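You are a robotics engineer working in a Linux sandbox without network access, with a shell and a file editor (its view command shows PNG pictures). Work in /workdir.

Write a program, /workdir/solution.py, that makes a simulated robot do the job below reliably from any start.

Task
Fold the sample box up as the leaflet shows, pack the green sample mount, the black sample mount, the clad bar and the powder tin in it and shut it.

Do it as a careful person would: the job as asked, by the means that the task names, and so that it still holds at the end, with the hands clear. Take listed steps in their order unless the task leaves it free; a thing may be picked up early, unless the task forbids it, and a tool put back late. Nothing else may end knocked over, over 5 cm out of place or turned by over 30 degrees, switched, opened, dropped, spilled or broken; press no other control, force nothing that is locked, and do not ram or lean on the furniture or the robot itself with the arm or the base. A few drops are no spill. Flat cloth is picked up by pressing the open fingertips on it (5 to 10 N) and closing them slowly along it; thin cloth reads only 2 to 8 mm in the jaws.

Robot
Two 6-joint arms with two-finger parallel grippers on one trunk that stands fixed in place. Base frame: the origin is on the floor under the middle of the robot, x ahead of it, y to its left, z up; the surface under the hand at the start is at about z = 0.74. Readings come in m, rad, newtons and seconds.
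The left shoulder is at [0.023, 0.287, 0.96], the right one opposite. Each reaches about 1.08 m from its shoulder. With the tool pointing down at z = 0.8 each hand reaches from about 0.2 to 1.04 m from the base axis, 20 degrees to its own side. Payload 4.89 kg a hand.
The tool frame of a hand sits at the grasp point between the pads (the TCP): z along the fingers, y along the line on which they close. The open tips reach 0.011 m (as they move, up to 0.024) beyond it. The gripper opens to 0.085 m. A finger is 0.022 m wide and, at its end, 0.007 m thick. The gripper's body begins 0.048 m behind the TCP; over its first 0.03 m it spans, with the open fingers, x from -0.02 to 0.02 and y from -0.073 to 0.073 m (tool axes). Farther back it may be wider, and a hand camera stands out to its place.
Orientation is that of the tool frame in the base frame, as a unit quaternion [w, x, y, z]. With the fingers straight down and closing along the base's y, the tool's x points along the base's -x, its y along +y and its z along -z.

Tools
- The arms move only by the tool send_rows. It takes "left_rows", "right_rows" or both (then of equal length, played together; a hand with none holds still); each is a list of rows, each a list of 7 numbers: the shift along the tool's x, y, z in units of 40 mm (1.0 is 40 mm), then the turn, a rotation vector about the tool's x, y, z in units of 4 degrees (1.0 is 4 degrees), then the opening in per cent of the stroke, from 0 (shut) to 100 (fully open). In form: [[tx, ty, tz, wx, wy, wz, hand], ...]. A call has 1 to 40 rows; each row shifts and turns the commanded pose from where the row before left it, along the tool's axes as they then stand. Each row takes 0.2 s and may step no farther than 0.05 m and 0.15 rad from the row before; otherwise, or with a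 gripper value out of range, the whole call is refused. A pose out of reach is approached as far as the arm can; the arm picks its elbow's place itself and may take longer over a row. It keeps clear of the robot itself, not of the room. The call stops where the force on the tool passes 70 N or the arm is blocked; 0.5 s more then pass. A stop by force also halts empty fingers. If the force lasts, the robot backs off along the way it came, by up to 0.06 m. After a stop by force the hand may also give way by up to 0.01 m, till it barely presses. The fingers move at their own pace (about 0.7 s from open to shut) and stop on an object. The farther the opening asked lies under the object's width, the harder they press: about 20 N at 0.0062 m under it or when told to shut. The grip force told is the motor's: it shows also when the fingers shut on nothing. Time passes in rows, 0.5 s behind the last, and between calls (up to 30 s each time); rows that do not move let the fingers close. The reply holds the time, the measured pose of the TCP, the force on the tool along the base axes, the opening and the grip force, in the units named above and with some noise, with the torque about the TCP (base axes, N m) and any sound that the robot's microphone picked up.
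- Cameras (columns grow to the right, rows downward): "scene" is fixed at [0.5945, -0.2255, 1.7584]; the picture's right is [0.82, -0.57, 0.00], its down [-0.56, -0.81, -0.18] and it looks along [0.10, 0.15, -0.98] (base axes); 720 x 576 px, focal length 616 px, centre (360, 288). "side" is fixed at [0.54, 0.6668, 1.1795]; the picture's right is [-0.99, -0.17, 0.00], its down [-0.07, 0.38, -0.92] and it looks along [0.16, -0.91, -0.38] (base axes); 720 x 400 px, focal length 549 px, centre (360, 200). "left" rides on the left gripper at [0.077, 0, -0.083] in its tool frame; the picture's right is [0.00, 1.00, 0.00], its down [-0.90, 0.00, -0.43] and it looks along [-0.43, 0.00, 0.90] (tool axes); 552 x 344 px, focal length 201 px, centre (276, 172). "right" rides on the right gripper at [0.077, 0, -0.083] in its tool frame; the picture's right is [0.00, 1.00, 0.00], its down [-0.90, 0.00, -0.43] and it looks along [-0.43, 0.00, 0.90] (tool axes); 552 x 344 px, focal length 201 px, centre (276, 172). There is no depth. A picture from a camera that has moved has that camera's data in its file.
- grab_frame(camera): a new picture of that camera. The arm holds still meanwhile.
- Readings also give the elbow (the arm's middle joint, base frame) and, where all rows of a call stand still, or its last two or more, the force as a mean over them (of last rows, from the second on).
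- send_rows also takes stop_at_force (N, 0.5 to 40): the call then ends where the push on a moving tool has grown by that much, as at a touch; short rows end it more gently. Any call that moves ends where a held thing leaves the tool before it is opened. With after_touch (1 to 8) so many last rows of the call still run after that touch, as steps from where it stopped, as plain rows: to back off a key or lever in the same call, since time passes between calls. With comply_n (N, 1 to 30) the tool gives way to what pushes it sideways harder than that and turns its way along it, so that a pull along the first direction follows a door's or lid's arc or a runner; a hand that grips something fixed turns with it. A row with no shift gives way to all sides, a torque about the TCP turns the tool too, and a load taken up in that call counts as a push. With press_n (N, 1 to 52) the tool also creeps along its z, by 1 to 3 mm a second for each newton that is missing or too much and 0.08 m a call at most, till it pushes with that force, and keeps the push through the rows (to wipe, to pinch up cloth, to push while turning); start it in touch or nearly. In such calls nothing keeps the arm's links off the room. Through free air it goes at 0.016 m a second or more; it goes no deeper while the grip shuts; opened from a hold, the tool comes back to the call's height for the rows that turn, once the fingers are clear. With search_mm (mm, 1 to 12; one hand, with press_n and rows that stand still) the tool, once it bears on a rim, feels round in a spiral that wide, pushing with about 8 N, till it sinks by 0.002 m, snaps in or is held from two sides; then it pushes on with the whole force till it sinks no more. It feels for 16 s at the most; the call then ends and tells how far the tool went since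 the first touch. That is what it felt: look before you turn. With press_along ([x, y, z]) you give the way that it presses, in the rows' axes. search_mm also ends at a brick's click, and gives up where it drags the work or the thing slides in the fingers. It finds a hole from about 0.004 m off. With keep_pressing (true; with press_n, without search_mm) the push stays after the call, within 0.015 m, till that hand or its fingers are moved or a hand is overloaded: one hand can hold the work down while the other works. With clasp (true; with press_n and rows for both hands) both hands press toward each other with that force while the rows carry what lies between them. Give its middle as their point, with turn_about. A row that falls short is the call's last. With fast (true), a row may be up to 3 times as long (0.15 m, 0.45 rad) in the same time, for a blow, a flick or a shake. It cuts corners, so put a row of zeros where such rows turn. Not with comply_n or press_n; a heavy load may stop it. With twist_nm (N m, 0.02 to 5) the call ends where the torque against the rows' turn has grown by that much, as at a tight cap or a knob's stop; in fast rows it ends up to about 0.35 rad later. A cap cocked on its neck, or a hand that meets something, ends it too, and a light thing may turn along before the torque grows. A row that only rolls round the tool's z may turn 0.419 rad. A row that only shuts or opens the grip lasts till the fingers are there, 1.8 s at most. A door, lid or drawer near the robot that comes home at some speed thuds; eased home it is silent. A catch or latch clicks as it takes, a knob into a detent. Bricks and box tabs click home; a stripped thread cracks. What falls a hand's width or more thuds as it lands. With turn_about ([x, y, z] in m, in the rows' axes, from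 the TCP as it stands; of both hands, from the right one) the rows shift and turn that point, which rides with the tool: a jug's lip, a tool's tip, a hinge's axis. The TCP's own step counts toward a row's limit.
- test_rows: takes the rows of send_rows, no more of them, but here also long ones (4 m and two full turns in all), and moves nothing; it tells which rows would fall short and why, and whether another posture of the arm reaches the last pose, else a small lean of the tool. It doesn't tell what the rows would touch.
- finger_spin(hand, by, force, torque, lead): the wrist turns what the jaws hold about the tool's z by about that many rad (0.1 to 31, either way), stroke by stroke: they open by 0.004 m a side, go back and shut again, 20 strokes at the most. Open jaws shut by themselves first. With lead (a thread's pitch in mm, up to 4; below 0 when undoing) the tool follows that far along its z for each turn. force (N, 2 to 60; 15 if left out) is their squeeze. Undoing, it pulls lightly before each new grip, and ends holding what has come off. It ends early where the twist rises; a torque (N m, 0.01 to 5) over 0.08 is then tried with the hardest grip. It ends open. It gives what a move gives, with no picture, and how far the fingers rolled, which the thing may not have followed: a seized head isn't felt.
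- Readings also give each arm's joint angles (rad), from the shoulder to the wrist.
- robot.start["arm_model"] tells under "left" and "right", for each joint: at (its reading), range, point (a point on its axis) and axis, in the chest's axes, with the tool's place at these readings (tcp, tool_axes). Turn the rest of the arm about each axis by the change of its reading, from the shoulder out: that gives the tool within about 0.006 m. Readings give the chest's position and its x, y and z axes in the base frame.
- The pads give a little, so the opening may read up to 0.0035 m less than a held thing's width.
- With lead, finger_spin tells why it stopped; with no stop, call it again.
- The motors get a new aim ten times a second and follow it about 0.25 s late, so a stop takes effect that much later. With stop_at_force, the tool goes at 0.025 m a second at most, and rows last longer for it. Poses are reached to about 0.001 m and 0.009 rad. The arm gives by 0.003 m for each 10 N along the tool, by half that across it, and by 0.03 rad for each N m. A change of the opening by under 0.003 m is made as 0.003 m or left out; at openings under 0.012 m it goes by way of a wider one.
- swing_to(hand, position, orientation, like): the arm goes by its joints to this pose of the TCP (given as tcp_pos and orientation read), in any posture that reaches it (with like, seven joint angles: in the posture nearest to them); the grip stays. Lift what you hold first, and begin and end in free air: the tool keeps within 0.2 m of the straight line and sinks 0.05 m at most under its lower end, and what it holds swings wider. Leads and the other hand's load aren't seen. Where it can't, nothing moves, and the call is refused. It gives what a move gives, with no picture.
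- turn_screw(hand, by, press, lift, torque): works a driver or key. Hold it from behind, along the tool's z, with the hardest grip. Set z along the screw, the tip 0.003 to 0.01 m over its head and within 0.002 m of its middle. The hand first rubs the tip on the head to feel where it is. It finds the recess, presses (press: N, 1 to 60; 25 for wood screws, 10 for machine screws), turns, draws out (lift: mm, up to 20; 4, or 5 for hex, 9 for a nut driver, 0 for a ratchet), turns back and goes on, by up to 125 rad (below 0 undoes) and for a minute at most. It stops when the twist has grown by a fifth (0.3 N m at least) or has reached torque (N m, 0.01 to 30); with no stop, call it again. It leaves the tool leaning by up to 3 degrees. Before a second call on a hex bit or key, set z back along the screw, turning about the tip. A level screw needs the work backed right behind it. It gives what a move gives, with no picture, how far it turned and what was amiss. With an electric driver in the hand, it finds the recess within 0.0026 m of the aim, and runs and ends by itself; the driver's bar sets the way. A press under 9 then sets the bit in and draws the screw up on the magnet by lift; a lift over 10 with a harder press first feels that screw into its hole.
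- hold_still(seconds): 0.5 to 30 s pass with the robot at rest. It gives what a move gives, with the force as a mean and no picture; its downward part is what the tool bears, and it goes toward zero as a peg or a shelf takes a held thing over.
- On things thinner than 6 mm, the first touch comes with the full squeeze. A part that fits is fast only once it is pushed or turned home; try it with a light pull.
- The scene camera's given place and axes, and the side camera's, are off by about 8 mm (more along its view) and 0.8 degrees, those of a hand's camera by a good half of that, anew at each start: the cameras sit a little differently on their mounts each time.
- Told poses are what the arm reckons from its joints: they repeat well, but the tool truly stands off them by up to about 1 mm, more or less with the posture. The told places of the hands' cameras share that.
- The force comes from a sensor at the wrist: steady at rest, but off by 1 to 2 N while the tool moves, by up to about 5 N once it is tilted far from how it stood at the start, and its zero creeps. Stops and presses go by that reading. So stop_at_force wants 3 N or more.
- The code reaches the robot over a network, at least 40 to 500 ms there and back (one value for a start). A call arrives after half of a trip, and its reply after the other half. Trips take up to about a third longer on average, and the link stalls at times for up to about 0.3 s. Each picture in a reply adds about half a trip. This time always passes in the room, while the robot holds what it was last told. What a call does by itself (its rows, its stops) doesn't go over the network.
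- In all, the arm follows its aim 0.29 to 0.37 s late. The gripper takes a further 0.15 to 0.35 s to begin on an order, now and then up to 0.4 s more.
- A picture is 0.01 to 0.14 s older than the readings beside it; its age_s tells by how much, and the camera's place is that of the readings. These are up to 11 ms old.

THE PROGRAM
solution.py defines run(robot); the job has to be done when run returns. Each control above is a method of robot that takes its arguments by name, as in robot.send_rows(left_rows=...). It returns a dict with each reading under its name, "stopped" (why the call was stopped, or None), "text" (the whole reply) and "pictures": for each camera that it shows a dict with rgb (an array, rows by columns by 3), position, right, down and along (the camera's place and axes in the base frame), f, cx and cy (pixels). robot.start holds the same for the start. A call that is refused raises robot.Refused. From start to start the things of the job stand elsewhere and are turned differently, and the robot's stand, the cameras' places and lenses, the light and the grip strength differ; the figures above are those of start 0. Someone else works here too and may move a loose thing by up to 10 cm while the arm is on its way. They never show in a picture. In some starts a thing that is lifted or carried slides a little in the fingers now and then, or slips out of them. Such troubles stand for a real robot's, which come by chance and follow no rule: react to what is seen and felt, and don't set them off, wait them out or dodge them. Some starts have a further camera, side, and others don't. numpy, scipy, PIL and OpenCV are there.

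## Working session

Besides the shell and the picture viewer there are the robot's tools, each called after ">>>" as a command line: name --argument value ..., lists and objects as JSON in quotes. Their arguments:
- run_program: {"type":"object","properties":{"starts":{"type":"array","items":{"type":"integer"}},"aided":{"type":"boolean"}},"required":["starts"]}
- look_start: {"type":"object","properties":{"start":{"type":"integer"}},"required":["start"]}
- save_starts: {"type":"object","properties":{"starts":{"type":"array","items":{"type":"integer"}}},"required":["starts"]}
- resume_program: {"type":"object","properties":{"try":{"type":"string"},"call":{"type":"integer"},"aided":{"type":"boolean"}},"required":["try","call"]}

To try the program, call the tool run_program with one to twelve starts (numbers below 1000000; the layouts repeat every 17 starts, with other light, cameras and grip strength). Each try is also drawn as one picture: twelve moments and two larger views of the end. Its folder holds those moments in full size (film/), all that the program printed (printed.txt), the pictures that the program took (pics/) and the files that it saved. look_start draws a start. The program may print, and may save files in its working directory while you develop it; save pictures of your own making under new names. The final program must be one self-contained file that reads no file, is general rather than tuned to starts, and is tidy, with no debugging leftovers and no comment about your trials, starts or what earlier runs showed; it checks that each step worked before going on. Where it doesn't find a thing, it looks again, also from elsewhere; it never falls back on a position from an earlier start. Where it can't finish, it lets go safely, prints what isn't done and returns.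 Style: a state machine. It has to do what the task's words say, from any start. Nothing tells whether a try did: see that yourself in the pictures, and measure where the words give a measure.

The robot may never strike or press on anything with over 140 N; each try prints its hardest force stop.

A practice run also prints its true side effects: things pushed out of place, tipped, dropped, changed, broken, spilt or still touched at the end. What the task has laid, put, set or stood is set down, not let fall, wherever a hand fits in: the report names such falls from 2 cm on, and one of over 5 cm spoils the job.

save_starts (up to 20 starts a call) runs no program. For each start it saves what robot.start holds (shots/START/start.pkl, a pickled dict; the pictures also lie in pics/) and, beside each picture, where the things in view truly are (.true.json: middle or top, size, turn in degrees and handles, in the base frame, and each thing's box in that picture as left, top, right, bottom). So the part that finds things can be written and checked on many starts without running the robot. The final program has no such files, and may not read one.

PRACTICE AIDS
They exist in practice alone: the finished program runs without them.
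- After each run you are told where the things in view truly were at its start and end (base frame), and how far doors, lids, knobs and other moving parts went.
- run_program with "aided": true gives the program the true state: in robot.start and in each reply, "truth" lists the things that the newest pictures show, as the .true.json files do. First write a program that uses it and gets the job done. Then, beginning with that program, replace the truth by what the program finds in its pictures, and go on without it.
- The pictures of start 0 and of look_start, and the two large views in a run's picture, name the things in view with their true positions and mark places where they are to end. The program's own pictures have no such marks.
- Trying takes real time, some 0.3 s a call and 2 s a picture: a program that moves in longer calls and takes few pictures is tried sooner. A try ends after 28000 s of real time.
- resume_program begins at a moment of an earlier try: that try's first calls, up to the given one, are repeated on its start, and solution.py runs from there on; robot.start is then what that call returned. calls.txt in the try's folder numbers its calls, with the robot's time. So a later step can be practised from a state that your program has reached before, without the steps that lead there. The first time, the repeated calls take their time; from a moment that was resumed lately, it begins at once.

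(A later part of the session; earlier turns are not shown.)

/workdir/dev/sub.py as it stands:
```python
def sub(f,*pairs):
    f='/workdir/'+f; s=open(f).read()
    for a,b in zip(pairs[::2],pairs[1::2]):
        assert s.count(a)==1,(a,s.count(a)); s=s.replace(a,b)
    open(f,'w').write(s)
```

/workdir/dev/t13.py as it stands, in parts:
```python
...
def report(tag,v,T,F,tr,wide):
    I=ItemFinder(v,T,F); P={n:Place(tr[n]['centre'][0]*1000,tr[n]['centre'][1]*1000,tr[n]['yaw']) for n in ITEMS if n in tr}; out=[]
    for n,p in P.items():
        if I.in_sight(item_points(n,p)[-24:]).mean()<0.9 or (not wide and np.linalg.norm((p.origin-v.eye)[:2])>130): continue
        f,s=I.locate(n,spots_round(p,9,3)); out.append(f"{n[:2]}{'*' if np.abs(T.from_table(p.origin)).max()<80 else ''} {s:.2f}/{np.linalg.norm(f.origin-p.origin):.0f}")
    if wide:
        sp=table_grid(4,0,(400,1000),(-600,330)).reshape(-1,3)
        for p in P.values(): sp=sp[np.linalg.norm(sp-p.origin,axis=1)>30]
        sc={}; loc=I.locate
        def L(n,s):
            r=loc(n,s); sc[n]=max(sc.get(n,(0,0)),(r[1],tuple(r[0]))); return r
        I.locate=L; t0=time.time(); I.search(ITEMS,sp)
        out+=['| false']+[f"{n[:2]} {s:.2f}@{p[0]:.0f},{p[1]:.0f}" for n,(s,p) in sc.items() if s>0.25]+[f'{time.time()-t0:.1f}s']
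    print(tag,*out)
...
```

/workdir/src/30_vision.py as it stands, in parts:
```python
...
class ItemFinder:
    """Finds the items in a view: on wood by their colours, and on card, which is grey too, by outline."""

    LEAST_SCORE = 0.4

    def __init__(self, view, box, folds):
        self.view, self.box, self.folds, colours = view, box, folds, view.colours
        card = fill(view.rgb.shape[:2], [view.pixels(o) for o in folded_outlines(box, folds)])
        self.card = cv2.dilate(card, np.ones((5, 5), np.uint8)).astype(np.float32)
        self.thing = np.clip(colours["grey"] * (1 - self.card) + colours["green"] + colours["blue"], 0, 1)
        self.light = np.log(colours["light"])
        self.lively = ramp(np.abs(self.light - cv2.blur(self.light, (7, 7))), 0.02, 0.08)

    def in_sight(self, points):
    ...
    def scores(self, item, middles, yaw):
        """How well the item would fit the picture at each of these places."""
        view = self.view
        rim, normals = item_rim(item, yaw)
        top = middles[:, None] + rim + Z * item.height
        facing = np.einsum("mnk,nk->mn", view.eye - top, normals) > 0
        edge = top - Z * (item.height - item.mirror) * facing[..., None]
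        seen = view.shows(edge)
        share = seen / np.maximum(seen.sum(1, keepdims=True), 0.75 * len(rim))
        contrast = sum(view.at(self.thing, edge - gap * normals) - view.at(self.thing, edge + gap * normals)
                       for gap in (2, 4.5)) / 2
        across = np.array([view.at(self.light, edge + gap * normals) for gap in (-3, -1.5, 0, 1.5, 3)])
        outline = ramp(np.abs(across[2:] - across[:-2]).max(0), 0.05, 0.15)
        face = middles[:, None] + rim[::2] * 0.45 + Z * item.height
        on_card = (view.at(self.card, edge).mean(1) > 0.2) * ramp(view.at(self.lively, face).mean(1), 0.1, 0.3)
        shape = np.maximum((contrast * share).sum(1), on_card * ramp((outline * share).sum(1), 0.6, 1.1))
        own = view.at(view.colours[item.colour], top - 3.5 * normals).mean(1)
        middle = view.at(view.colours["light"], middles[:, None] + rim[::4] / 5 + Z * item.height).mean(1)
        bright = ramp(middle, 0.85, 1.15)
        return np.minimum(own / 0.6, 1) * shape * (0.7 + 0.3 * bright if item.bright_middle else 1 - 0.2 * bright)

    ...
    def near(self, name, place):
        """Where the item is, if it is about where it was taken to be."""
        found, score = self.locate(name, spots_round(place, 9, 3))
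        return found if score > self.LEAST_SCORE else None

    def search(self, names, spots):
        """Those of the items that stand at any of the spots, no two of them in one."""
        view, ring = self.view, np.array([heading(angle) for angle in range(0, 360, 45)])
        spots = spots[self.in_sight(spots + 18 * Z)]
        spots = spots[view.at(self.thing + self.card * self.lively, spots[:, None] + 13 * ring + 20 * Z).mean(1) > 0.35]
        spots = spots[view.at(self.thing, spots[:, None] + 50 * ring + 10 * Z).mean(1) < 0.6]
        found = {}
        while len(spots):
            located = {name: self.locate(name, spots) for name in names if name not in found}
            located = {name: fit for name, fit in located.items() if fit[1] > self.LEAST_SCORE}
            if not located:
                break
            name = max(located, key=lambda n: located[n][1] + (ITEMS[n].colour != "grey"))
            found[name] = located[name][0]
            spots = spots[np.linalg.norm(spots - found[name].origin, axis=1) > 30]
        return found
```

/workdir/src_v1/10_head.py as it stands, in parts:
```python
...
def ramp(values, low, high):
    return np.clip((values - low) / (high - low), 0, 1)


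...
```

```bash
cd /workdir && python3 - <<'E'
exec(open('dev/sub.py').read())
sub('dev/t13.py','sc.get(n,(0,0))','sc.get(n,(0,(0,0)))','(400,1000),(-600,330)','(400,950),(-540,330)')
sub('src/30_vision.py','''        outline = ramp(np.abs(across[2:] - across[:-2]).max(0), 0.05, 0.15)
''','''        steps = ramp(np.abs(across[2:] - across[:-2]), 0.04, 0.13)
        outline = 0.8 * steps.max(0) + 0.2 * steps[1]
''','ramp((outline * share).sum(1), 0.6, 1.1)','ramp((outline * share).sum(1), 0.55, 1.0)',
'else 1 - 0.2 * bright)','else 1 - 0.1 * bright)',
'''    LEAST_SCORE = 0.4

''','','return found if score > self.LEAST_SCORE else None','return found if score > 0.45 else None','if fit[1] > self.LEAST_SCORE}','if fit[1] > 0.58}')
E
python3 dev/t13.py 040_start2 040_start8 040_start13 040_start4 > /tmp/a & python3 dev/t13.py $(seq 0 16) > /tmp/b; wait; cat /tmp/a /tmp/b | sed 's/ [0-9.]*s$//'
```

```text
t2 13 s gr 0.91/2 bl 0.84/2 cl 0.98/1 po 0.76/1 | false bl 0.30@806,232 cl 0.51@806,242
t2 17 l bl 0.81/1
t2 26 l bl 0.78/1
t2 375 s gr 0.91/2 bl 0.78/2 cl 0.97/1 po 0.75/1 | false bl 0.31@807,232 cl 0.51@807,242
t2 377 l gr 0.88/1
t2 386 l gr* 0.78/3
t2 388 s gr* 0.97/1 bl 0.78/2 cl 0.97/1 po 0.75/1 | false bl 0.30@806,232 cl 0.51@807,242
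t2 390 l bl 0.84/1
t2 399 l gr* 1.00/1 bl* 0.78/2
t2 401 s gr* 0.97/1 bl* 0.98/1 cl 0.97/1 po 0.75/1 | false bl 0.30@806,232 cl 0.51@807,242
t2 403 r cl 0.93/3
t2 412 r gr* 0.96/2 bl* 0.50/3 cl* 0.59/2
t2 414 s gr* 0.96/1 bl* 0.94/1 cl* 0.70/6 po 0.75/1 | false bl 0.30@806,232 cl 0.52@807,242
t2 416 l
t2 420 s gr* 0.97/1 bl* 0.92/3 cl* 0.71/6 po 0.75/1 | false bl 0.30@807,232 cl 0.51@807,242
t2 424 r po 0.94/0
t2 433 r po 0.93/1
t2 435 s gr* 0.97/1 bl* 0.93/1 cl* 0.72/6 po 0.76/2 | false bl 0.31@806,232 cl 0.51@807,242
t2 437 l
t2 441 s gr* 0.97/1 bl* 0.94/1 cl* 0.70/6 po 0.76/2 | false bl 0.30@806,232 cl 0.51@807,242
t2 443 r po 0.96/0
t2 452 r gr* 1.00/0 po* 0.99/2
t2 455 s gr* 0.97/1 bl* 0.93/1 cl* 0.83/6 po* 0.91/0 | false bl 0.31@807,232 cl 0.51@807,242
t2 458 l
t8 13 s gr 0.91/2 bl 0.77/2 cl 0.96/2 po 0.73/1 | false bl 0.37@840,126 cl 0.52@654,292
t8 353 l gr 0.97/0 bl 0.92/1
t8 362 l gr* 0.89/3
t8 364 s gr* 0.97/1 bl 0.76/2 cl 0.96/2 po 0.74/1 | false bl 0.35@840,126 cl 0.53@654,292
t8 366 l bl 0.90/1
t8 375 l gr* 1.00/1 bl* 0.86/3
t8 378 s gr* 0.98/1 bl* 1.00/2 cl 0.96/2 po 0.74/1 | false bl 0.36@840,126 cl 0.53@654,292
t8 382 r cl 0.83/0
t8 391 r cl 0.81/0
t8 393 s gr* 0.98/1 bl* 1.00/2 cl 0.93/2 po 0.74/1 | false bl 0.36@840,126 cl 0.47@599,292
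t8 397 r cl 0.82/2
t8 406 r cl* 0.87/11
t8 408 s gr* 0.97/1 bl* 1.00/2 cl* 0.88/1 po 0.74/1 | false bl 0.36@840,126 cl 0.48@598,292
t8 410 r po 0.99/0
t8 419 r gr* 1.00/2 cl* 0.85/2 po* 0.97/2
t8 421 s gr* 0.97/1 bl* 1.00/2 cl* 0.80/6 po* 0.93/2 | false bl 0.37@840,126 cl 0.52@654,292
13 13 s gr 0.91/1 bl 0.63/2 cl 0.92/2 po 0.72/0 | false bl 0.33@940,126 cl 0.46@700,292
13 17 l gr 0.82/0
13 26 l gr 0.80/0
13 28 s gr 0.89/0 bl 0.63/2 cl 0.92/2 po 0.72/1 | false bl 0.33@940,126 cl 0.46@700,292
13 30 l bl 0.87/0
13 32 s gr 0.89/0 bl 0.62/2 cl 0.92/2 po 0.72/1 | false bl 0.33@940,126 cl 0.47@700,293
13 37 l bl 0.87/1
13 39 s gr 0.89/0 bl 0.63/2 cl 0.92/2 po 0.72/0 | false bl 0.33@940,126 cl 0.46@700,292
13 44 l bl 0.86/1
13 46 s gr 0.90/0 bl 0.63/2 cl 0.92/2 po 0.72/1 | false bl 0.33@940,126 cl 0.47@700,292
13 51 l bl 0.85/1
t4 13 s gr 0.94/2 bl 0.82/1 cl 0.93/1 po 0.88/1 | false bl 0.37@904,5 cl 0.54@600,244
t4 17 r cl 0.98/2
t4 26 r cl 0.97/1 po 0.92/1
t4 29 s gr 0.94/2 bl 0.82/1 cl 0.75/0 po 0.89/1 | false bl 0.37@904,5 cl 0.53@600,244
t4 31 l gr 0.97/1 bl 0.87/1
t4 40 l bl 0.84/2
t4 301 s bl 0.95/2 | false bl 0.36@904,5 cl 0.42@900,-6
t4 448 l gr 0.87/1 bl 0.94/2
t4 457 l gr* 0.76/2
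t4 459 s gr* 0.99/1 bl 0.90/2 cl 0.75/1 po 0.89/1 | false bl 0.36@904,5 cl 0.54@600,244
t4 461 l bl 0.90/2
t4 470 l gr* 1.00/1 bl* 0.76/2
t4 472 s gr* 0.99/1 bl* 1.00/2 cl 0.76/1 po 0.89/1 | false bl 0.37@904,5 cl 0.54@600,244
t4 474 r po 0.97/1
t4 483 r gr* 1.00/1 po* 1.00/1
s0 gr 0.89/0 bl 0.87/2 cl 0.76/3 po 0.83/3 | false bl 0.35@942,128 cl 0.50@756,293
s1 gr 0.97/2 cl 0.91/3 po 0.73/0 | false bl 0.38@944,124 cl 0.48@757,292
s2 gr 0.91/2 bl 0.84/1 cl 0.98/4 po 0.77/4 | false bl 0.34@590,236 cl 0.52@579,230
s3 gr 0.93/1 bl 0.80/0 cl 0.91/3 po 0.76/2 | false bl 0.32@756,181 cl 0.50@804,192
s4 gr 0.97/3 bl 0.94/1 cl 0.93/1 po 0.89/2 | false bl 0.36@844,75 cl 0.52@604,243
s5 gr 0.95/1 bl 0.86/1 cl 0.98/2 po 0.79/1 | false gr 0.37@514,-342 bl 0.36@942,127 cl 0.53@756,294
s6 gr 0.91/2 bl 0.77/2 cl 0.94/2 po 0.74/1 | false bl 0.33@804,208 cl 0.54@811,220
s7 cl 0.90/2 po 0.62/2 | false bl 0.36@840,126 cl 0.61@634,230
s8 gr 0.92/2 bl 0.78/1 po 0.74/2 | false bl 0.36@842,123 cl 0.50@602,292
s9 gr 0.67/5 bl 0.63/3 cl 0.64/2 po 0.80/1 | false bl 0.35@944,124 cl 0.43@941,135
s10 gr 0.97/2 bl 0.76/1 cl 0.97/1 po 0.80/0 | false gr 0.39@678,288 bl 0.40@603,96 cl 0.43@464,-520 po 0.32@673,283
s11 bl 0.82/1 cl 0.90/3 po 1.00/3 | false bl 0.37@948,-428 cl 0.40@836,39
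s12 gr 0.94/2 bl 0.68/2 cl 0.82/3 po 0.79/2 | false bl 0.40@945,-67 cl 0.46@940,-79
s13 gr 0.90/1 bl 0.56/2 cl 0.92/3 po 0.72/3 | false bl 0.35@655,239 cl 0.50@660,250
s14 gr 0.95/2 bl 0.86/2 po 0.75/1 | false bl 0.36@892,77 cl 0.62@648,242
s15 gr 0.96/2 bl 0.66/0 cl 0.92/3 po 0.74/3 | false gr 0.28@558,296 bl 0.30@588,200 cl 0.57@594,164
s16 gr 0.98/1 bl 0.86/1 cl 0.90/4 po 0.90/2 | false bl 0.37@942,127 cl 0.53@698,292
```

```bash
cd /workdir && wc -l src/* dev/* && cat src/10_head* src/20_box*
```

```text
    86 src/10_head.py
   105 src/20_box.py
   433 src/30_vision.py
   244 src/40_robot.py
   108 src/45_plans.py
   647 src/50_job.py
    29 dev/base0.py
    11 dev/build.py
    49 dev/dry.py
    87 dev/hook.py
    46 dev/kin.py
   233 dev/lib.py
     2 dev/mk.sh
    12 dev/mont.py
    15 dev/rect.py
     5 dev/sub.py
    14 dev/t1.py
     7 dev/t10.py
    10 dev/t11.py
    24 dev/t12.py
    34 dev/t13.py
     9 dev/t2.py
    16 dev/t3.py
    31 dev/t4.py
     8 dev/t5.py
     4 dev/t6.py
    11 dev/t7.py
    13 dev/t8.py
     6 dev/t9.py
    13 dev/util.py
    72 dev/v.py
  2384 total
"""Folds the sample box, packs the two mounts, the clad bar and the powder tin, and shuts it.

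Lengths are in mm and angles in degrees. "Table" coordinates are those of the robot's base, with
z = 0 on the table top. "Box" coordinates have their origin under the middle of the box's floor,
x toward the lid and y to the left of that.
"""
from collections import Counter, namedtuple
from functools import cached_property

import cv2
import numpy as np
from scipy.spatial.transform import Rotation

TABLE_TOP = np.array([0.0, 0.0, 740.0])
X, Y, Z = np.eye(3)


# ---------------------------------------------------------------- geometry

def vec(*values):
    return np.array(values, float)


def unit(v):
    return np.asarray(v, float) / np.linalg.norm(v, axis=-1, keepdims=True)


def sin(angle):
    return np.sin(np.radians(angle))


def cos(angle):
    return np.cos(np.radians(angle))


def wrap(angle):
    return (angle + 180.0) % 360.0 - 180.0


def ramp(values, low, high):
    return np.clip((values - low) / (high - low), 0, 1)


def heading(angle):
    return vec(cos(angle), sin(angle), 0)


def bearing(v):
    return float(np.degrees(np.arctan2(v[1], v[0])))


def turn(axis, angle):
    x, y, z = unit(axis)
    k = np.array([[0, -z, y], [z, 0, -x], [-y, x, 0]])
    return np.eye(3) + sin(angle) * k + (1 - cos(angle)) * k @ k


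def from_base(point):
    return np.asarray(point, float) * 1000.0 - TABLE_TOP


def inside(outline, points):
    """Which of the points lie within the polygon."""
    x, y = points[..., 0, None], points[..., 1, None]
    (x0, y0), (x1, y1) = outline[:, :2].T, np.roll(outline[:, :2], -1, 0).T
    crossing = ((y0 > y) != (y1 > y)) & (x < x0 + (y - y0) * (x1 - x0) / (y1 - y0 + 1e-9))
    return crossing.sum(-1) % 2 == 1


class Place(namedtuple("Place", "x y yaw")):
    """Where something stands on the table."""

    @property
    def origin(self):
        return vec(self.x, self.y, 0)

    @property
    def axes(self):
        return turn(Z, self.yaw)

    def to_table(self, points):
        return np.asarray(points, float) @ self.axes.T + self.origin

    def from_table(self, points):
        return (np.asarray(points, float) - self.origin) @ self.axes


# ---------------------------------------------------------------- the box

CARD = 3.0
Panel = namedtuple("Panel", "parent hinge way outline")


def mirrored(half):
    return half + [(x, -y) for x, y in reversed(half)]


def box_panels():
    """The panels of the flat blank, each with its hinge and the way it runs from there."""
    table = {
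        "floor": (None, (0, 0), (1, 0), mirrored([(-77.5, 92.5), (77.5, 92.5)])),
        "front wall": ("floor", (-76.5, 0), (-1, 0), mirrored([(-116.5, 93), (-75.5, 93)])),
        "wall top": ("front wall", (-115.5, 0), (-1, 0), mirrored([(-123.5, 89), (-114.5, 89)])),
        "inner wall": ("wall top", (-122.5, 0), (-1, 0), mirrored(
            [(-159.5, 33), (-162.5, 35), (-162.5, 66), (-159.5, 68), (-159.5, 86.5), (-121.5, 89)])),
        "back wall": ("floor", (76.5, 0), (1, 0), mirrored([(75.5, 92), (116.5, 92)])),
        "lid": ("back wall", (115.5, 0), (1, 0), mirrored([(114.5, 88), (259.7, 88)])),
        "flap": ("lid", (258.5, 0), (1, 0), mirrored([(257.5, 84.6), (290.3, 69.5)])),
    }
    wing = [(120.5, 86), (127.7, 99.7), (139.8, 110.2), (155.5, 118.3), (241, 118.3), (253.6, 86)]
    for side, s in (("left", 1), ("right", -1)):
        table[side + " side"] = ("floor", (0, 91.5 * s), (0, s), [
            (-74, 90.5 * s), (-74, 131 * s), (74, 131 * s), (74, 90.5 * s)])
        table[side + " wing"] = ("lid", (195, 87 * s), (0, s), [(x, y * s) for x, y in wing])
        for end, e, length in (("front", -1, 50.5), ("back", 1, 47.3)):
            ear = [(72, 95), (72, 129), (73 + 0.6 * length, 129), (73 + length, 119), (73 + length, 95)]
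            table[f"{side} {end} ear"] = (
                side + " side", (73 * e, 110 * s), (e, 0), [(x * e, y * s) for x, y in ear])
    return {name: Panel(parent, vec(*hinge, CARD / 2), vec(*way, 0),
                        np.array([(x, y, CARD / 2) for x, y in outline]))
            for name, (parent, hinge, way, outline) in table.items()}


PANELS = box_panels()
SLOTS = [np.array([(-72, 32 * s), (-72, 69 * s), (-67.5, 69 * s), (-67.5, 32 * s)]) for s in (1, -1)]
FLAT = dict.fromkeys(PANELS, 0.0)


def panel_frames(place, folds):
    """For each panel the rotation and shift that take it from the flat blank to the table."""
    frames = {"floor": (place.axes, place.origin)}
    for name, panel in PANELS.items():
        if panel.parent:
            axes, shift = frames[panel.parent]
            fold = turn(np.cross(panel.way, Z), folds[name])
            frames[name] = (axes @ fold, shift + axes @ (panel.hinge - fold @ panel.hinge))
    return frames


def on_blank(points):
    return np.any([inside(panel.outline, points) for panel in PANELS.values()], 0)


def rim_points(spacing=4.0):
    """Points along the rims of the panels: panel, point, way along, way out, if at a slot, if cut."""
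    rims = [(name, panel.outline[:, :2], 1) for name, panel in PANELS.items()]
    rims += [("floor", slot, -1) for slot in SLOTS]
    found = []
    for name, outline, sense in rims:
        for a, b in zip(outline, np.roll(outline, -1, 0)):
            length = np.linalg.norm(b - a)
            along = vec(*(b - a) / length, 0)
            out = np.cross(along, Z)
            if inside(outline, (a + b) / 2 + 0.3 * out[:2]) == (sense > 0):
                out = -out
            for s in np.arange(3.0 + (length - 6) % spacing / 2, length - 2.9, spacing):
                found.append((name, vec(*a, CARD / 2) + along * s, along, out, sense < 0))
    names, points, along, out, slot = map(np.array, zip(*found))
    return names, points, along, out, slot, slot | ~on_blank(points + 0.3 * out)


RIM_PANEL, RIM_POINT, RIM_ALONG, RIM_OUT, RIM_SLOT, RIM_CUT = rim_points()
RIM_INDEX = np.array([list(PANELS).index(name) for name in RIM_PANEL])


def folded_rims(place, folds):
    """The rim points on the table, and the axes of the panel that each belongs to."""
    frames = panel_frames(place, folds)
    axes = np.array([frames[name][0] for name in PANELS])[RIM_INDEX]
    shifts = np.array([frames[name][1] for name in PANELS])[RIM_INDEX]
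    return np.einsum("nij,nj->ni", axes, RIM_POINT) + shifts, axes


def card_between(place, folds, eye, points):
    """How white the card looks that hides each point from the eye; 0 where none does.

    Card is the whiter the more it faces up toward the light.
    """
    nearest, white = np.ones(len(points)), np.zeros(len(points))
    for name, (axes, shift) in panel_frames(place, folds).items():
        a, b = (eye - shift) @ axes, (points - shift) @ axes
        side = np.sign(a[2] - CARD / 2)
        s = ((1 + side) * CARD / 2 - a[2]) / (b[:, 2] - a[2] + 1e-9)
        hit = (s > 0) & (s < nearest)
        hit[hit] = inside(PANELS[name].outline, a + s[hit, None] * (b[hit] - a))
        nearest[hit], white[hit] = s[hit], whiteness(side * axes[2, 2])
    return white


def whiteness(upward):
    return 0.2 + 0.8 * ramp(upward, 0.1, 0.7)
```

```bash
cd /workdir && cat src/30_vision*
```

```text
# ---------------------------------------------------------------- pictures

class View:
    """A picture with its camera. `error` is how the camera sits off its told place and axes."""

    def __init__(self, camera, picture, error, blockers=()):
        self.camera = camera
        self.rgb = np.asarray(picture["rgb"], np.float32)
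        self.focal = picture["f"]
        self.centre = vec(picture["cx"], picture["cy"]) - 0.5
        self.told_eye = from_base(picture["position"])
        self.told_axes = Rotation.from_matrix(
            np.stack([picture["right"], picture["down"], picture["along"]], 1)).as_matrix()
        self.correct(error)
        self.covered = self.cover(blockers)
        self.wood = self.wood_colour()
        self.shades = (self.rgb / self.wood @ [[-0.5, 0.5, -0.3], [-0.5, 0.5, -0.3], [1, -1, 0]]).astype(np.float32)

    def wood_colour(self):
        colours = cv2.GaussianBlur(self.rgb, (0, 0), 1.0)[::3, ::3].reshape(-1, 3) + 1
        red, green, blue = colours.T
        warmth = np.log(red / blue)
        likely = (warmth > 0.15) & (warmth < 1.3) & (green > 0.6 * red) & (green < 1.1 * red) & (red > 50)
        likely &= green ** 2 < 1.35 * red * blue
        if likely.sum() < 100:
            return vec(170, 130, 90)
        return np.median(colours[likely & (warmth > np.percentile(warmth[likely], 90) - 0.2)], 0)

    def cover(self, balls):
        """1 where one of the robot's balls is in the picture."""
        rows, columns = np.mgrid[:self.rgb.shape[0]:4, :self.rgb.shape[1]:4] + 1.5
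        rays = unit(self.rays(np.stack([columns, rows], -1)))
        covered = np.zeros(rows.shape, np.float32)
        for *middle, radius in balls:
            offset = middle - self.eye
            if offset @ offset > radius ** 2:
                covered[rays @ offset > np.sqrt(offset @ offset - radius ** 2)] = 1
        return cv2.resize(covered, self.rgb.shape[1::-1])

    def rays(self, pixels):
        flat = (pixels - self.centre) / self.focal
        return np.concatenate([flat, np.ones_like(flat[..., :1])], -1) @ self.axes.T

    def correct(self, error):
        self.eye = self.told_eye + self.told_axes @ error[:3]
        self.axes = self.told_axes @ Rotation.from_rotvec(np.radians(error[3:6])).as_matrix()

    def pixels(self, points):
        local = (points - self.eye) @ self.axes
        return self.centre + self.focal * local[..., :2] / np.maximum(local[..., 2:], 1.0)

    def shows(self, points, margin=3):
        """Which points lie in the picture and are not behind the robot."""
        pixels = self.pixels(points)
        seen = ((pixels > margin) & (pixels < vec(*self.rgb.shape[1::-1]) - 1 - margin)).all(-1)
        return seen & (self.sample(self.covered, pixels) < 0.5)

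    @staticmethod
    def sample(image, pixels):
        count = pixels.size // 2
        grid = np.zeros((count // 1024 + 1, 1024, 2), np.float32)
        grid.reshape(-1, 2)[:count] = pixels.reshape(-1, 2)
        values = cv2.remap(image, grid, None, cv2.INTER_LINEAR, borderMode=cv2.BORDER_REPLICATE)
        return values.reshape(-1, *image.shape[2:])[:count].reshape(pixels.shape[:-1] + image.shape[2:])

    def at(self, image, points):
        return self.sample(image, self.pixels(points))

    @cached_property
    def colours(self):
        """How much each pixel is of each colour, from 0 to 1, judged against the wood."""
        soft = cv2.GaussianBlur(self.rgb, (0, 0), 0.7)
        red, green, blue = np.log((soft + 3) / (self.wood + 3)).astype(np.float32).transpose(2, 0, 1)
        cool = ramp(blue - red, 0.1, 0.3)
        dark = 1 - ramp(np.exp(green), 0.36, 0.54)
        found = {"blue": ramp(blue - red, 0.55, 0.8) * ramp(blue - green, 0.32, 0.46),
                 "green": ramp(2 * green - red - blue, -0.03, 0.06) * ramp(green - red, 0.17, 0.25),
                 "yellow": ramp(green - blue, 0.25, 0.45) * ramp(red - blue, 0.25, 0.45)}
        found["grey"] = np.maximum(cool, dark) * (1 - found["blue"]) * (1 - found["green"])
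        found["wood"] = (1 - ramp(np.abs(blue - red), 0.15, 0.35)) * (1 - found["green"]) * (1 - dark)
        found["light"] = np.exp(green)
        return found

    def drops(self, kinds, pixels, normals, offsets):
        """How steeply each kind of shade falls at these offsets along the normals."""
        along = normals[:, ::-1] * (1, -1)
        line = pixels[:, None] + normals[:, None] * offsets[None, :, None]
        falls = sum(self.sample(self.shades, line - 0.9 * normals[:, None] + s * along[:, None])
                    - self.sample(self.shades, line + 0.9 * normals[:, None] + s * along[:, None])
                    for s in (-1.2, 0, 1.2)) / 3
        return falls[np.arange(len(kinds)), :, kinds]


WHITE_ENDS, WHITE_BEGINS, DARK_ENDS = range(3)
Edges = namedtuple("Edges", "view index face kind pixel normal")


def expected_edges(view, place, folds):
    """The edges that the card's rims should make in the view. A cut shows as a dark band."""
    middles, axes = folded_rims(place, folds)
    sight = view.eye - middles
    distance = np.linalg.norm(sight, axis=1)
    facing = np.einsum("ni,ni->n", axes[:, :, 2], sight) / distance
    along, out = (np.einsum("nij,nj->ni", axes, way) for way in (RIM_ALONG, RIM_OUT))
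    band = RIM_CUT & (CARD * np.einsum("ni,ni->n", out, sight) / distance ** 2 * view.focal > 1.6)
    own = whiteness(np.sign(facing) * axes[:, 2, 2])
    parts = []
    for face in (np.sign(facing) * CARD / 2, -np.sign(facing) * CARD / 2):
        points = middles + axes[:, :, 2] * face[:, None]
        pixels = view.pixels(points)
        tangents = view.pixels(points + along) - pixels + 1e-9
        normals = unit(tangents)[:, ::-1] * (1, -1) * np.maximum(view.focal / distance, 1)[:, None]
        outward = out - axes[:, :, 2] * (np.sign(facing) * band)[:, None] * 5
        normals *= np.sign(np.einsum("ni,ni->n", normals, view.pixels(points + outward / 5) - pixels))[:, None]
        beyond = card_between(place, folds, view.eye, view.eye + view.rays(pixels + 2.5 * normals) * 3000.0)
        if not parts:
            step = own - np.where(band | RIM_SLOT, 0, beyond)
            kind = np.where(step > 0, WHITE_ENDS, WHITE_BEGINS)
            keep = (np.abs(facing) > 0.12) & ((step > 0.45) | (step < -0.45) & RIM_CUT)
        else:
            kind = np.where(beyond > 0.6, WHITE_BEGINS, DARK_ENDS)
            keep = band & (middles[:, 2] > 10)
        keep &= view.shows(points) & (np.linalg.norm(tangents, axis=1) * distance > 0.35 * view.focal)
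        keep[keep] = card_between(place, folds, view.eye, (points + (points - middles + out) / 5)[keep]) == 0
        parts.append([np.flatnonzero(keep), face[keep], kind[keep], pixels[keep], normals[keep]])
    return Edges(view, *map(np.concatenate, zip(*parts)))


def find_edges(expected, reach):
    """Of the expected edges those that the picture shows nearby, each where it is."""
    view, index, face, kind, pixels, normals = expected
    offsets = np.arange(-reach - 0.5, reach + 0.6, 0.5)
    drop = view.drops(kind, pixels, normals, offsets)
    best = 1 + np.argmax((drop * (1 - 0.4 * (offsets / reach) ** 2))[:, 1:-1], 1)
    a, b, c = (drop[np.arange(len(best)), best + k] for k in (-1, 0, 1))
    shift = offsets[best] + 0.25 * np.clip((c - a) / np.maximum(2 * b - a - c, 1e-6), -2, 2)
    found = pixels + normals * shift[:, None]
    return Edges(view, *(values[b > 0.08] for values in (index, face, kind, found, normals)))


def edge_misses(edges, place, folds):
    """By how many pixels (close up: mm) the modelled rims miss the edges found."""
    points, axes = folded_rims(place, folds)
    return np.concatenate([
        np.einsum("ni,ni->n", e.normal / (e.normal ** 2).sum(1)[:, None], e.pixel - e.view.pixels(
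            points[e.index] + axes[e.index, :, 2] * e.face[:, None])) for e in edges])


def settle(misses, values, prior, spread, scale, robust=True):
    """Robust least squares under a Gaussian prior: the values, and how well each is known."""
    for _ in range(4):
        base = misses(values)
        slopes = np.stack([(misses(values + 0.02 * e) - base) / 0.02 for e in np.eye(len(values))], 1)
        weights = 1 / (1 + robust * (base / scale) ** 2) ** 2 / scale ** 2
        normal = (slopes.T * weights) @ slopes + np.diag(1 / spread ** 2)
        values = values - np.linalg.solve(
            normal, (slopes.T * weights) @ base + (values - prior) / spread ** 2)
    return values, np.sqrt(np.diag(np.linalg.inv(normal)))


Fit = namedtuple("Fit", "place folds match doubt")


def fit_box(views, place, folds, loose=(), reaches=(8, 4, 2.5)):
    """Fits the box's place and its loose folds to the views. `match` is the share of rim found."""
    def unpack(values):
        return Place(*values[:3]), {**folds, **dict(zip(loose, values[3:]))}

    values = prior = vec(*place, *[folds[name] for name in loose])
    spread = vec(30, 30, 10, *[4.0] * len(loose))
    for reach in reaches:
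        expected = [expected_edges(view, *unpack(values)) for view in views]
        edges = [find_edges(e, reach) for e in expected]
        values, doubt = settle(lambda v: edge_misses(edges, *unpack(v)), values, prior, spread,
                               reach / 3)
    hits = np.abs(edge_misses(edges, *unpack(values))) < 1.3
    return Fit(*unpack(values), hits.sum() / max(60, sum(len(e.index) for e in expected)), doubt[:3].max())


def calibrate(views, places):
    """From views of the flat blank: its place, how each camera sits off, and the worst match.

    The blank is first found in each view by itself. The cameras' errors are then what makes
    these findings agree, given that the arms tell their poses a little off, too.
    """
    cameras = sorted({view.camera for view in views})
    spreads = {camera: vec(8, 8, 16, 0.8, 0.8, 0.8) if camera == "scene" else vec(3, 3, 5, 0.5, 0.5, 0.5)
               for camera in cameras}
    seen_from, matches = [], []
    for view, place in zip(views, places):
        def misses(error):
            view.correct(error)
            return edge_misses([edges], place, FLAT)

        error = np.zeros(6)
        for reach in (12, 8, 5, 2.5):
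            view.correct(error)
            expected = expected_edges(view, place, FLAT)
            edges = find_edges(expected, reach)
            error, _ = settle(misses, error, np.zeros(6), 3 * spreads[view.camera], reach / 3)
        matches.append((np.abs(misses(error)) < 1.0).sum() / max(60, len(expected.index)))
        seen_from.append((place.from_table(view.eye), place.axes.T @ view.axes))

    def disagreement(values):
        out = []
        for view, (eye, axes) in zip(views, seen_from):
            view.correct(values[3:].reshape(-1, 6)[cameras.index(view.camera)])
            box = Place(*values[:3])
            tilt = view.axes @ (box.axes @ axes).T
            shift = box.origin - view.eye + tilt @ box.axes @ eye
            out += [shift / 0.6, np.degrees(Rotation.from_matrix(tilt).as_rotvec()) / 0.2]
        return np.concatenate(out)

    prior = vec(*places[0], *np.zeros(6 * len(cameras)))
    spread = np.concatenate([(30, 30, 10)] + [spreads[camera] for camera in cameras])
    values, _ = settle(disagreement, prior, prior, spread, 1.0, robust=False)
    sound = min(matches) > 0.6 and np.abs(disagreement(values)).max() < 4 \
        and np.abs((values - prior) / spread).max() < 4.5
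    return Place(*values[:3]), dict(zip(cameras, values[3:].reshape(-1, 6))), sound


def table_grid(step, z, x=(250, 1300), y=(-800, 500)):
    xs, ys = np.arange(*x, step, dtype=float), np.arange(*y, step, dtype=float)
    return np.stack(np.broadcast_arrays(xs[:, None], ys[None], z), -1)


def spots_round(middle, reach, step):
    return table_grid(step, 0, *[(c - reach, c + reach + step / 2) for c in middle[:2]]).reshape(-1, 3)


def folded_outlines(place, folds):
    return [PANELS[name].outline @ axes.T + shift
            for name, (axes, shift) in panel_frames(place, folds).items()]


def fill(shape, outlines):
    mask = np.zeros(shape, np.uint8)
    for outline in outlines:
        cv2.fillPoly(mask, [np.round(outline * 8).astype(np.int32)], 1, shift=3)
    return mask


def search_box(view, folds, near=None, within=150, yaws=None):
    """Looks for the box's white shape on the table, all over or near a known place."""
    step, half = 4.0, 330.0
    if near is None:
        grid = table_grid(step, CARD, (300 - half, 1100 + half), (-650 - half, 350 + half))
    else:
        grid = table_grid(step, CARD, *[(c - within - half, c + within + half) for c in near[:2]])
    white = (2 * view.at(view.colours["grey"] * ramp(view.colours["light"], 0.5, 0.8), grid) - 1) \
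        * view.shows(grid)
    best, found = 0.3, None
    for yaw in np.arange(0, 360, 3.0) if yaws is None else yaws:
        place = Place(*(near or (0, 0))[:2], yaw)
        outlines = [view.eye + (o - view.eye) * ((view.eye[2] - CARD) / (view.eye[2] - o[:, 2:]))
                    for o in folded_outlines(place, folds)]
        shape = fill((int(2 * half / step),) * 2, [((o - place.origin + half) / step)[:, 1::-1] for o in outlines])
        ring = np.ones((7, 7), np.uint8)
        inner, outer = shape - cv2.erode(shape, ring), cv2.dilate(shape, ring) - shape
        pattern = inner / inner.sum() / 3 + shape / shape.sum() / 6 - outer / outer.sum() / 2
        scores = cv2.matchTemplate(white.astype(np.float32), pattern.astype(np.float32), cv2.TM_CCORR)
        if scores.max() > best:
            best = scores.max()
            x, y, _ = grid[np.unravel_index(scores.argmax(), scores.shape)] + half
            found = Place(x, y, wrap(yaw))
    return found


def scan_fold(views, place, folds, name, angles):
    """The angle of one fold at which the modelled rims meet the most edges and miss the fewest."""
    def score(angle):
        total, trial = 0.0, {**folds, name: angle}
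        for view in views:
            expected = expected_edges(view, place, trial)
            misses = edge_misses([find_edges(expected, 3)], place, trial)
            total += (1 - ramp(np.abs(misses), 1, 3)).sum() - 0.4 * len(expected.index)
        return total - 0.02 * abs(angle - folds[name])

    return float(max(angles, key=score))


# ---------------------------------------------------------------- the table

class Area:
    """A part of the table top, which tells how far points are from it."""

    STEP = 3.0
    GRID = table_grid(STEP, 0, (250, 1300), (-900, 500))

    def __init__(self, mask):
        self.distances = self.STEP * cv2.distanceTransform(1 - mask.astype(np.uint8), cv2.DIST_L2, 5)

    @classmethod
    def within(cls, outlines):
        return cls(fill(cls.GRID.shape[:2], [((o - cls.GRID[0, 0]) / cls.STEP)[:, 1::-1] for o in outlines]))

    def distance(self, points):
        return View.sample(self.distances, ((points - self.GRID[0, 0]) / self.STEP)[..., 1::-1])


def opened(mask, width):
    return cv2.morphologyEx(mask.astype(np.uint8), cv2.MORPH_OPEN, np.ones((width, width), np.uint8)) > 0


Table = namedtuple("Table", "front wall line")


def find_table(view, box):
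    """How far the wood reaches to the front and to the wall, and the yellow line left of the box."""
    grid = Area.GRID
    seen = view.shows(grid)
    wood = opened((view.at(view.colours["wood"], grid) > 0.5) & seen, 9)
    rows, columns = np.flatnonzero(wood.sum(1) > 25), np.flatnonzero(wood.sum(0) > 25)
    if not len(rows) or not len(columns):
        return None
    yellow = (view.at(view.colours["yellow"], grid) > 0.5) & seen & (grid[..., 1] > box.y)
    line = np.flatnonzero(yellow[rows[0]:rows[0] + 130].sum(0) > 20)
    return Table(grid[rows[0], 0, 0], grid[0, columns[0], 1], grid[0, line[0], 1] if len(line) else np.inf)


def find_clutter(view, table, box, folds, items):
    """Where things that are no part of the job stand, or hide the table."""
    grid = Area.GRID
    ours = [view.pixels(o) for o in folded_outlines(box, folds)]
    ours += [cv2.convexHull(view.pixels(item_points(name, place, 4)).astype(np.float32))[:, 0]
             for name, place in items.items()]
    ours = cv2.dilate(fill(view.rgb.shape[:2], ours), np.ones((5, 5), np.uint8)).astype(np.float32)
    bare = view.at(view.colours["wood"] + ours, grid) > 0.5
    return Area(opened(~bare & view.shows(grid) & (grid[..., 0] > table.front), 8))


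# ---------------------------------------------------------------- the things to pack

Item = namedtuple("Item", "length width height mirror colour bright_middle slot")
ITEMS = {
    "green sample mount": Item(40, 40, 20, 0, "green", True, (-24, 34)),
    "black sample mount": Item(40, 40, 20, 0, "grey", True, (30, 34)),
    "clad bar": Item(60, 28, 18, 0, "grey", False, (32, -33)),
    "powder tin": Item(47, 47, 24, 16, "blue", True, (-23, -33)),
}


def item_rim(item, yaw):
    """Points round the item's footprint, about its middle, and the outward normals there."""
    if item.length == item.width:
        normals = np.array([heading(angle) for angle in range(0, 360, 15)])
        return normals * item.width / 2, normals
    rim = [(s * X * item.length / 2 + t * Y * item.width, s * X)
           for s in (1, -1) for t in np.linspace(-0.35, 0.35, 5)]
    rim += [(s * Y * item.width / 2 + t * X * item.length, s * Y)
            for s in (1, -1) for t in np.linspace(-0.42, 0.42, 8)]
    return np.array(rim).transpose(1, 0, 2) @ turn(Z, yaw).T


def item_points(name, place, margin=0.0):
    """Points on the side of an item, at its foot, half way up and at its top."""
    rim, normals = item_rim(ITEMS[name], place.yaw)
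    return np.vstack([place.origin + rim + margin * normals + Z * ITEMS[name].height * t for t in (0, 0.5, 1)])


class ItemFinder:
    """Finds the items in a view: on wood by their colours, and on card, which is grey too, by outline."""

    def __init__(self, view, box, folds):
        self.view, self.box, self.folds, colours = view, box, folds, view.colours
        card = fill(view.rgb.shape[:2], [view.pixels(o) for o in folded_outlines(box, folds)])
        self.card = cv2.dilate(card, np.ones((5, 5), np.uint8)).astype(np.float32)
        self.thing = np.clip(colours["grey"] * (1 - self.card) + colours["green"] + colours["blue"], 0, 1)
        self.light = np.log(colours["light"])
        self.lively = ramp(np.abs(self.light - cv2.blur(self.light, (7, 7))), 0.02, 0.08)

    def in_sight(self, points):
        return self.view.shows(points) & (card_between(self.box, self.folds, self.view.eye, points) == 0)

    def scores(self, item, middles, yaw):
        """How well the item would fit the picture at each of these places."""
        view = self.view
        rim, normals = item_rim(item, yaw)
        top = middles[:, None] + rim + Z * item.height
        facing = np.einsum("mnk,nk->mn", view.eye - top, normals) > 0
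        edge = top - Z * (item.height - item.mirror) * facing[..., None]
        seen = view.shows(edge)
        share = seen / np.maximum(seen.sum(1, keepdims=True), 0.75 * len(rim))
        contrast = sum(view.at(self.thing, edge - gap * normals) - view.at(self.thing, edge + gap * normals)
                       for gap in (2, 4.5)) / 2
        across = np.array([view.at(self.light, edge + gap * normals) for gap in (-3, -1.5, 0, 1.5, 3)])
        steps = ramp(np.abs(across[2:] - across[:-2]), 0.04, 0.13)
        outline = 0.8 * steps.max(0) + 0.2 * steps[1]
        face = middles[:, None] + rim[::2] * 0.45 + Z * item.height
        on_card = (view.at(self.card, edge).mean(1) > 0.2) * ramp(view.at(self.lively, face).mean(1), 0.1, 0.3)
        shape = np.maximum((contrast * share).sum(1), on_card * ramp((outline * share).sum(1), 0.55, 1.0))
        own = view.at(view.colours[item.colour], top - 3.5 * normals).mean(1)
        middle = view.at(view.colours["light"], middles[:, None] + rim[::4] / 5 + Z * item.height).mean(1)
        bright = ramp(middle, 0.85, 1.15)
        return np.minimum(own / 0.6, 1) * shape * (0.7 + 0.3 * bright if item.bright_middle else 1 - 0.1 * bright)

    def best(self, item, middles, yaws):
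        scores = np.array([self.scores(item, middles, yaw) for yaw in yaws])
        i, j = np.unravel_index(scores.argmax(), scores.shape)
        return middles[j], yaws[i], scores[i, j]

    def locate(self, name, spots):
        """The best place for the item near any of the spots, and its score."""
        item = ITEMS[name]
        is_round = item.length == item.width
        middle, yaw, score = self.best(item, spots, [0] if is_round else np.arange(0, 180, 10.0))
        for step in (1.5, 0.5):
            middle, yaw, score = self.best(item, spots_round(middle, 3 * step, step),
                                           [0] if is_round else yaw + 2 * step * np.arange(-3, 4))
        return Place(middle[0], middle[1], yaw), score

    def near(self, name, place):
        """Where the item is, if it is about where it was taken to be."""
        found, score = self.locate(name, spots_round(place, 9, 3))
        return found if score > 0.45 else None

    def search(self, names, spots):
        """Those of the items that stand at any of the spots, no two of them in one."""
        view, ring = self.view, np.array([heading(angle) for angle in range(0, 360, 45)])
        spots = spots[self.in_sight(spots + 18 * Z)]
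        spots = spots[view.at(self.thing + self.card * self.lively, spots[:, None] + 13 * ring + 20 * Z).mean(1) > 0.35]
        spots = spots[view.at(self.thing, spots[:, None] + 50 * ring + 10 * Z).mean(1) < 0.6]
        found = {}
        while len(spots):
            located = {name: self.locate(name, spots) for name in names if name not in found}
            located = {name: fit for name, fit in located.items() if fit[1] > 0.58}
            if not located:
                break
            name = max(located, key=lambda n: located[n][1] + (ITEMS[n].colour != "grey"))
            found[name] = located[name][0]
            spots = spots[np.linalg.norm(spots - found[name].origin, axis=1) > 30]
        return found
```

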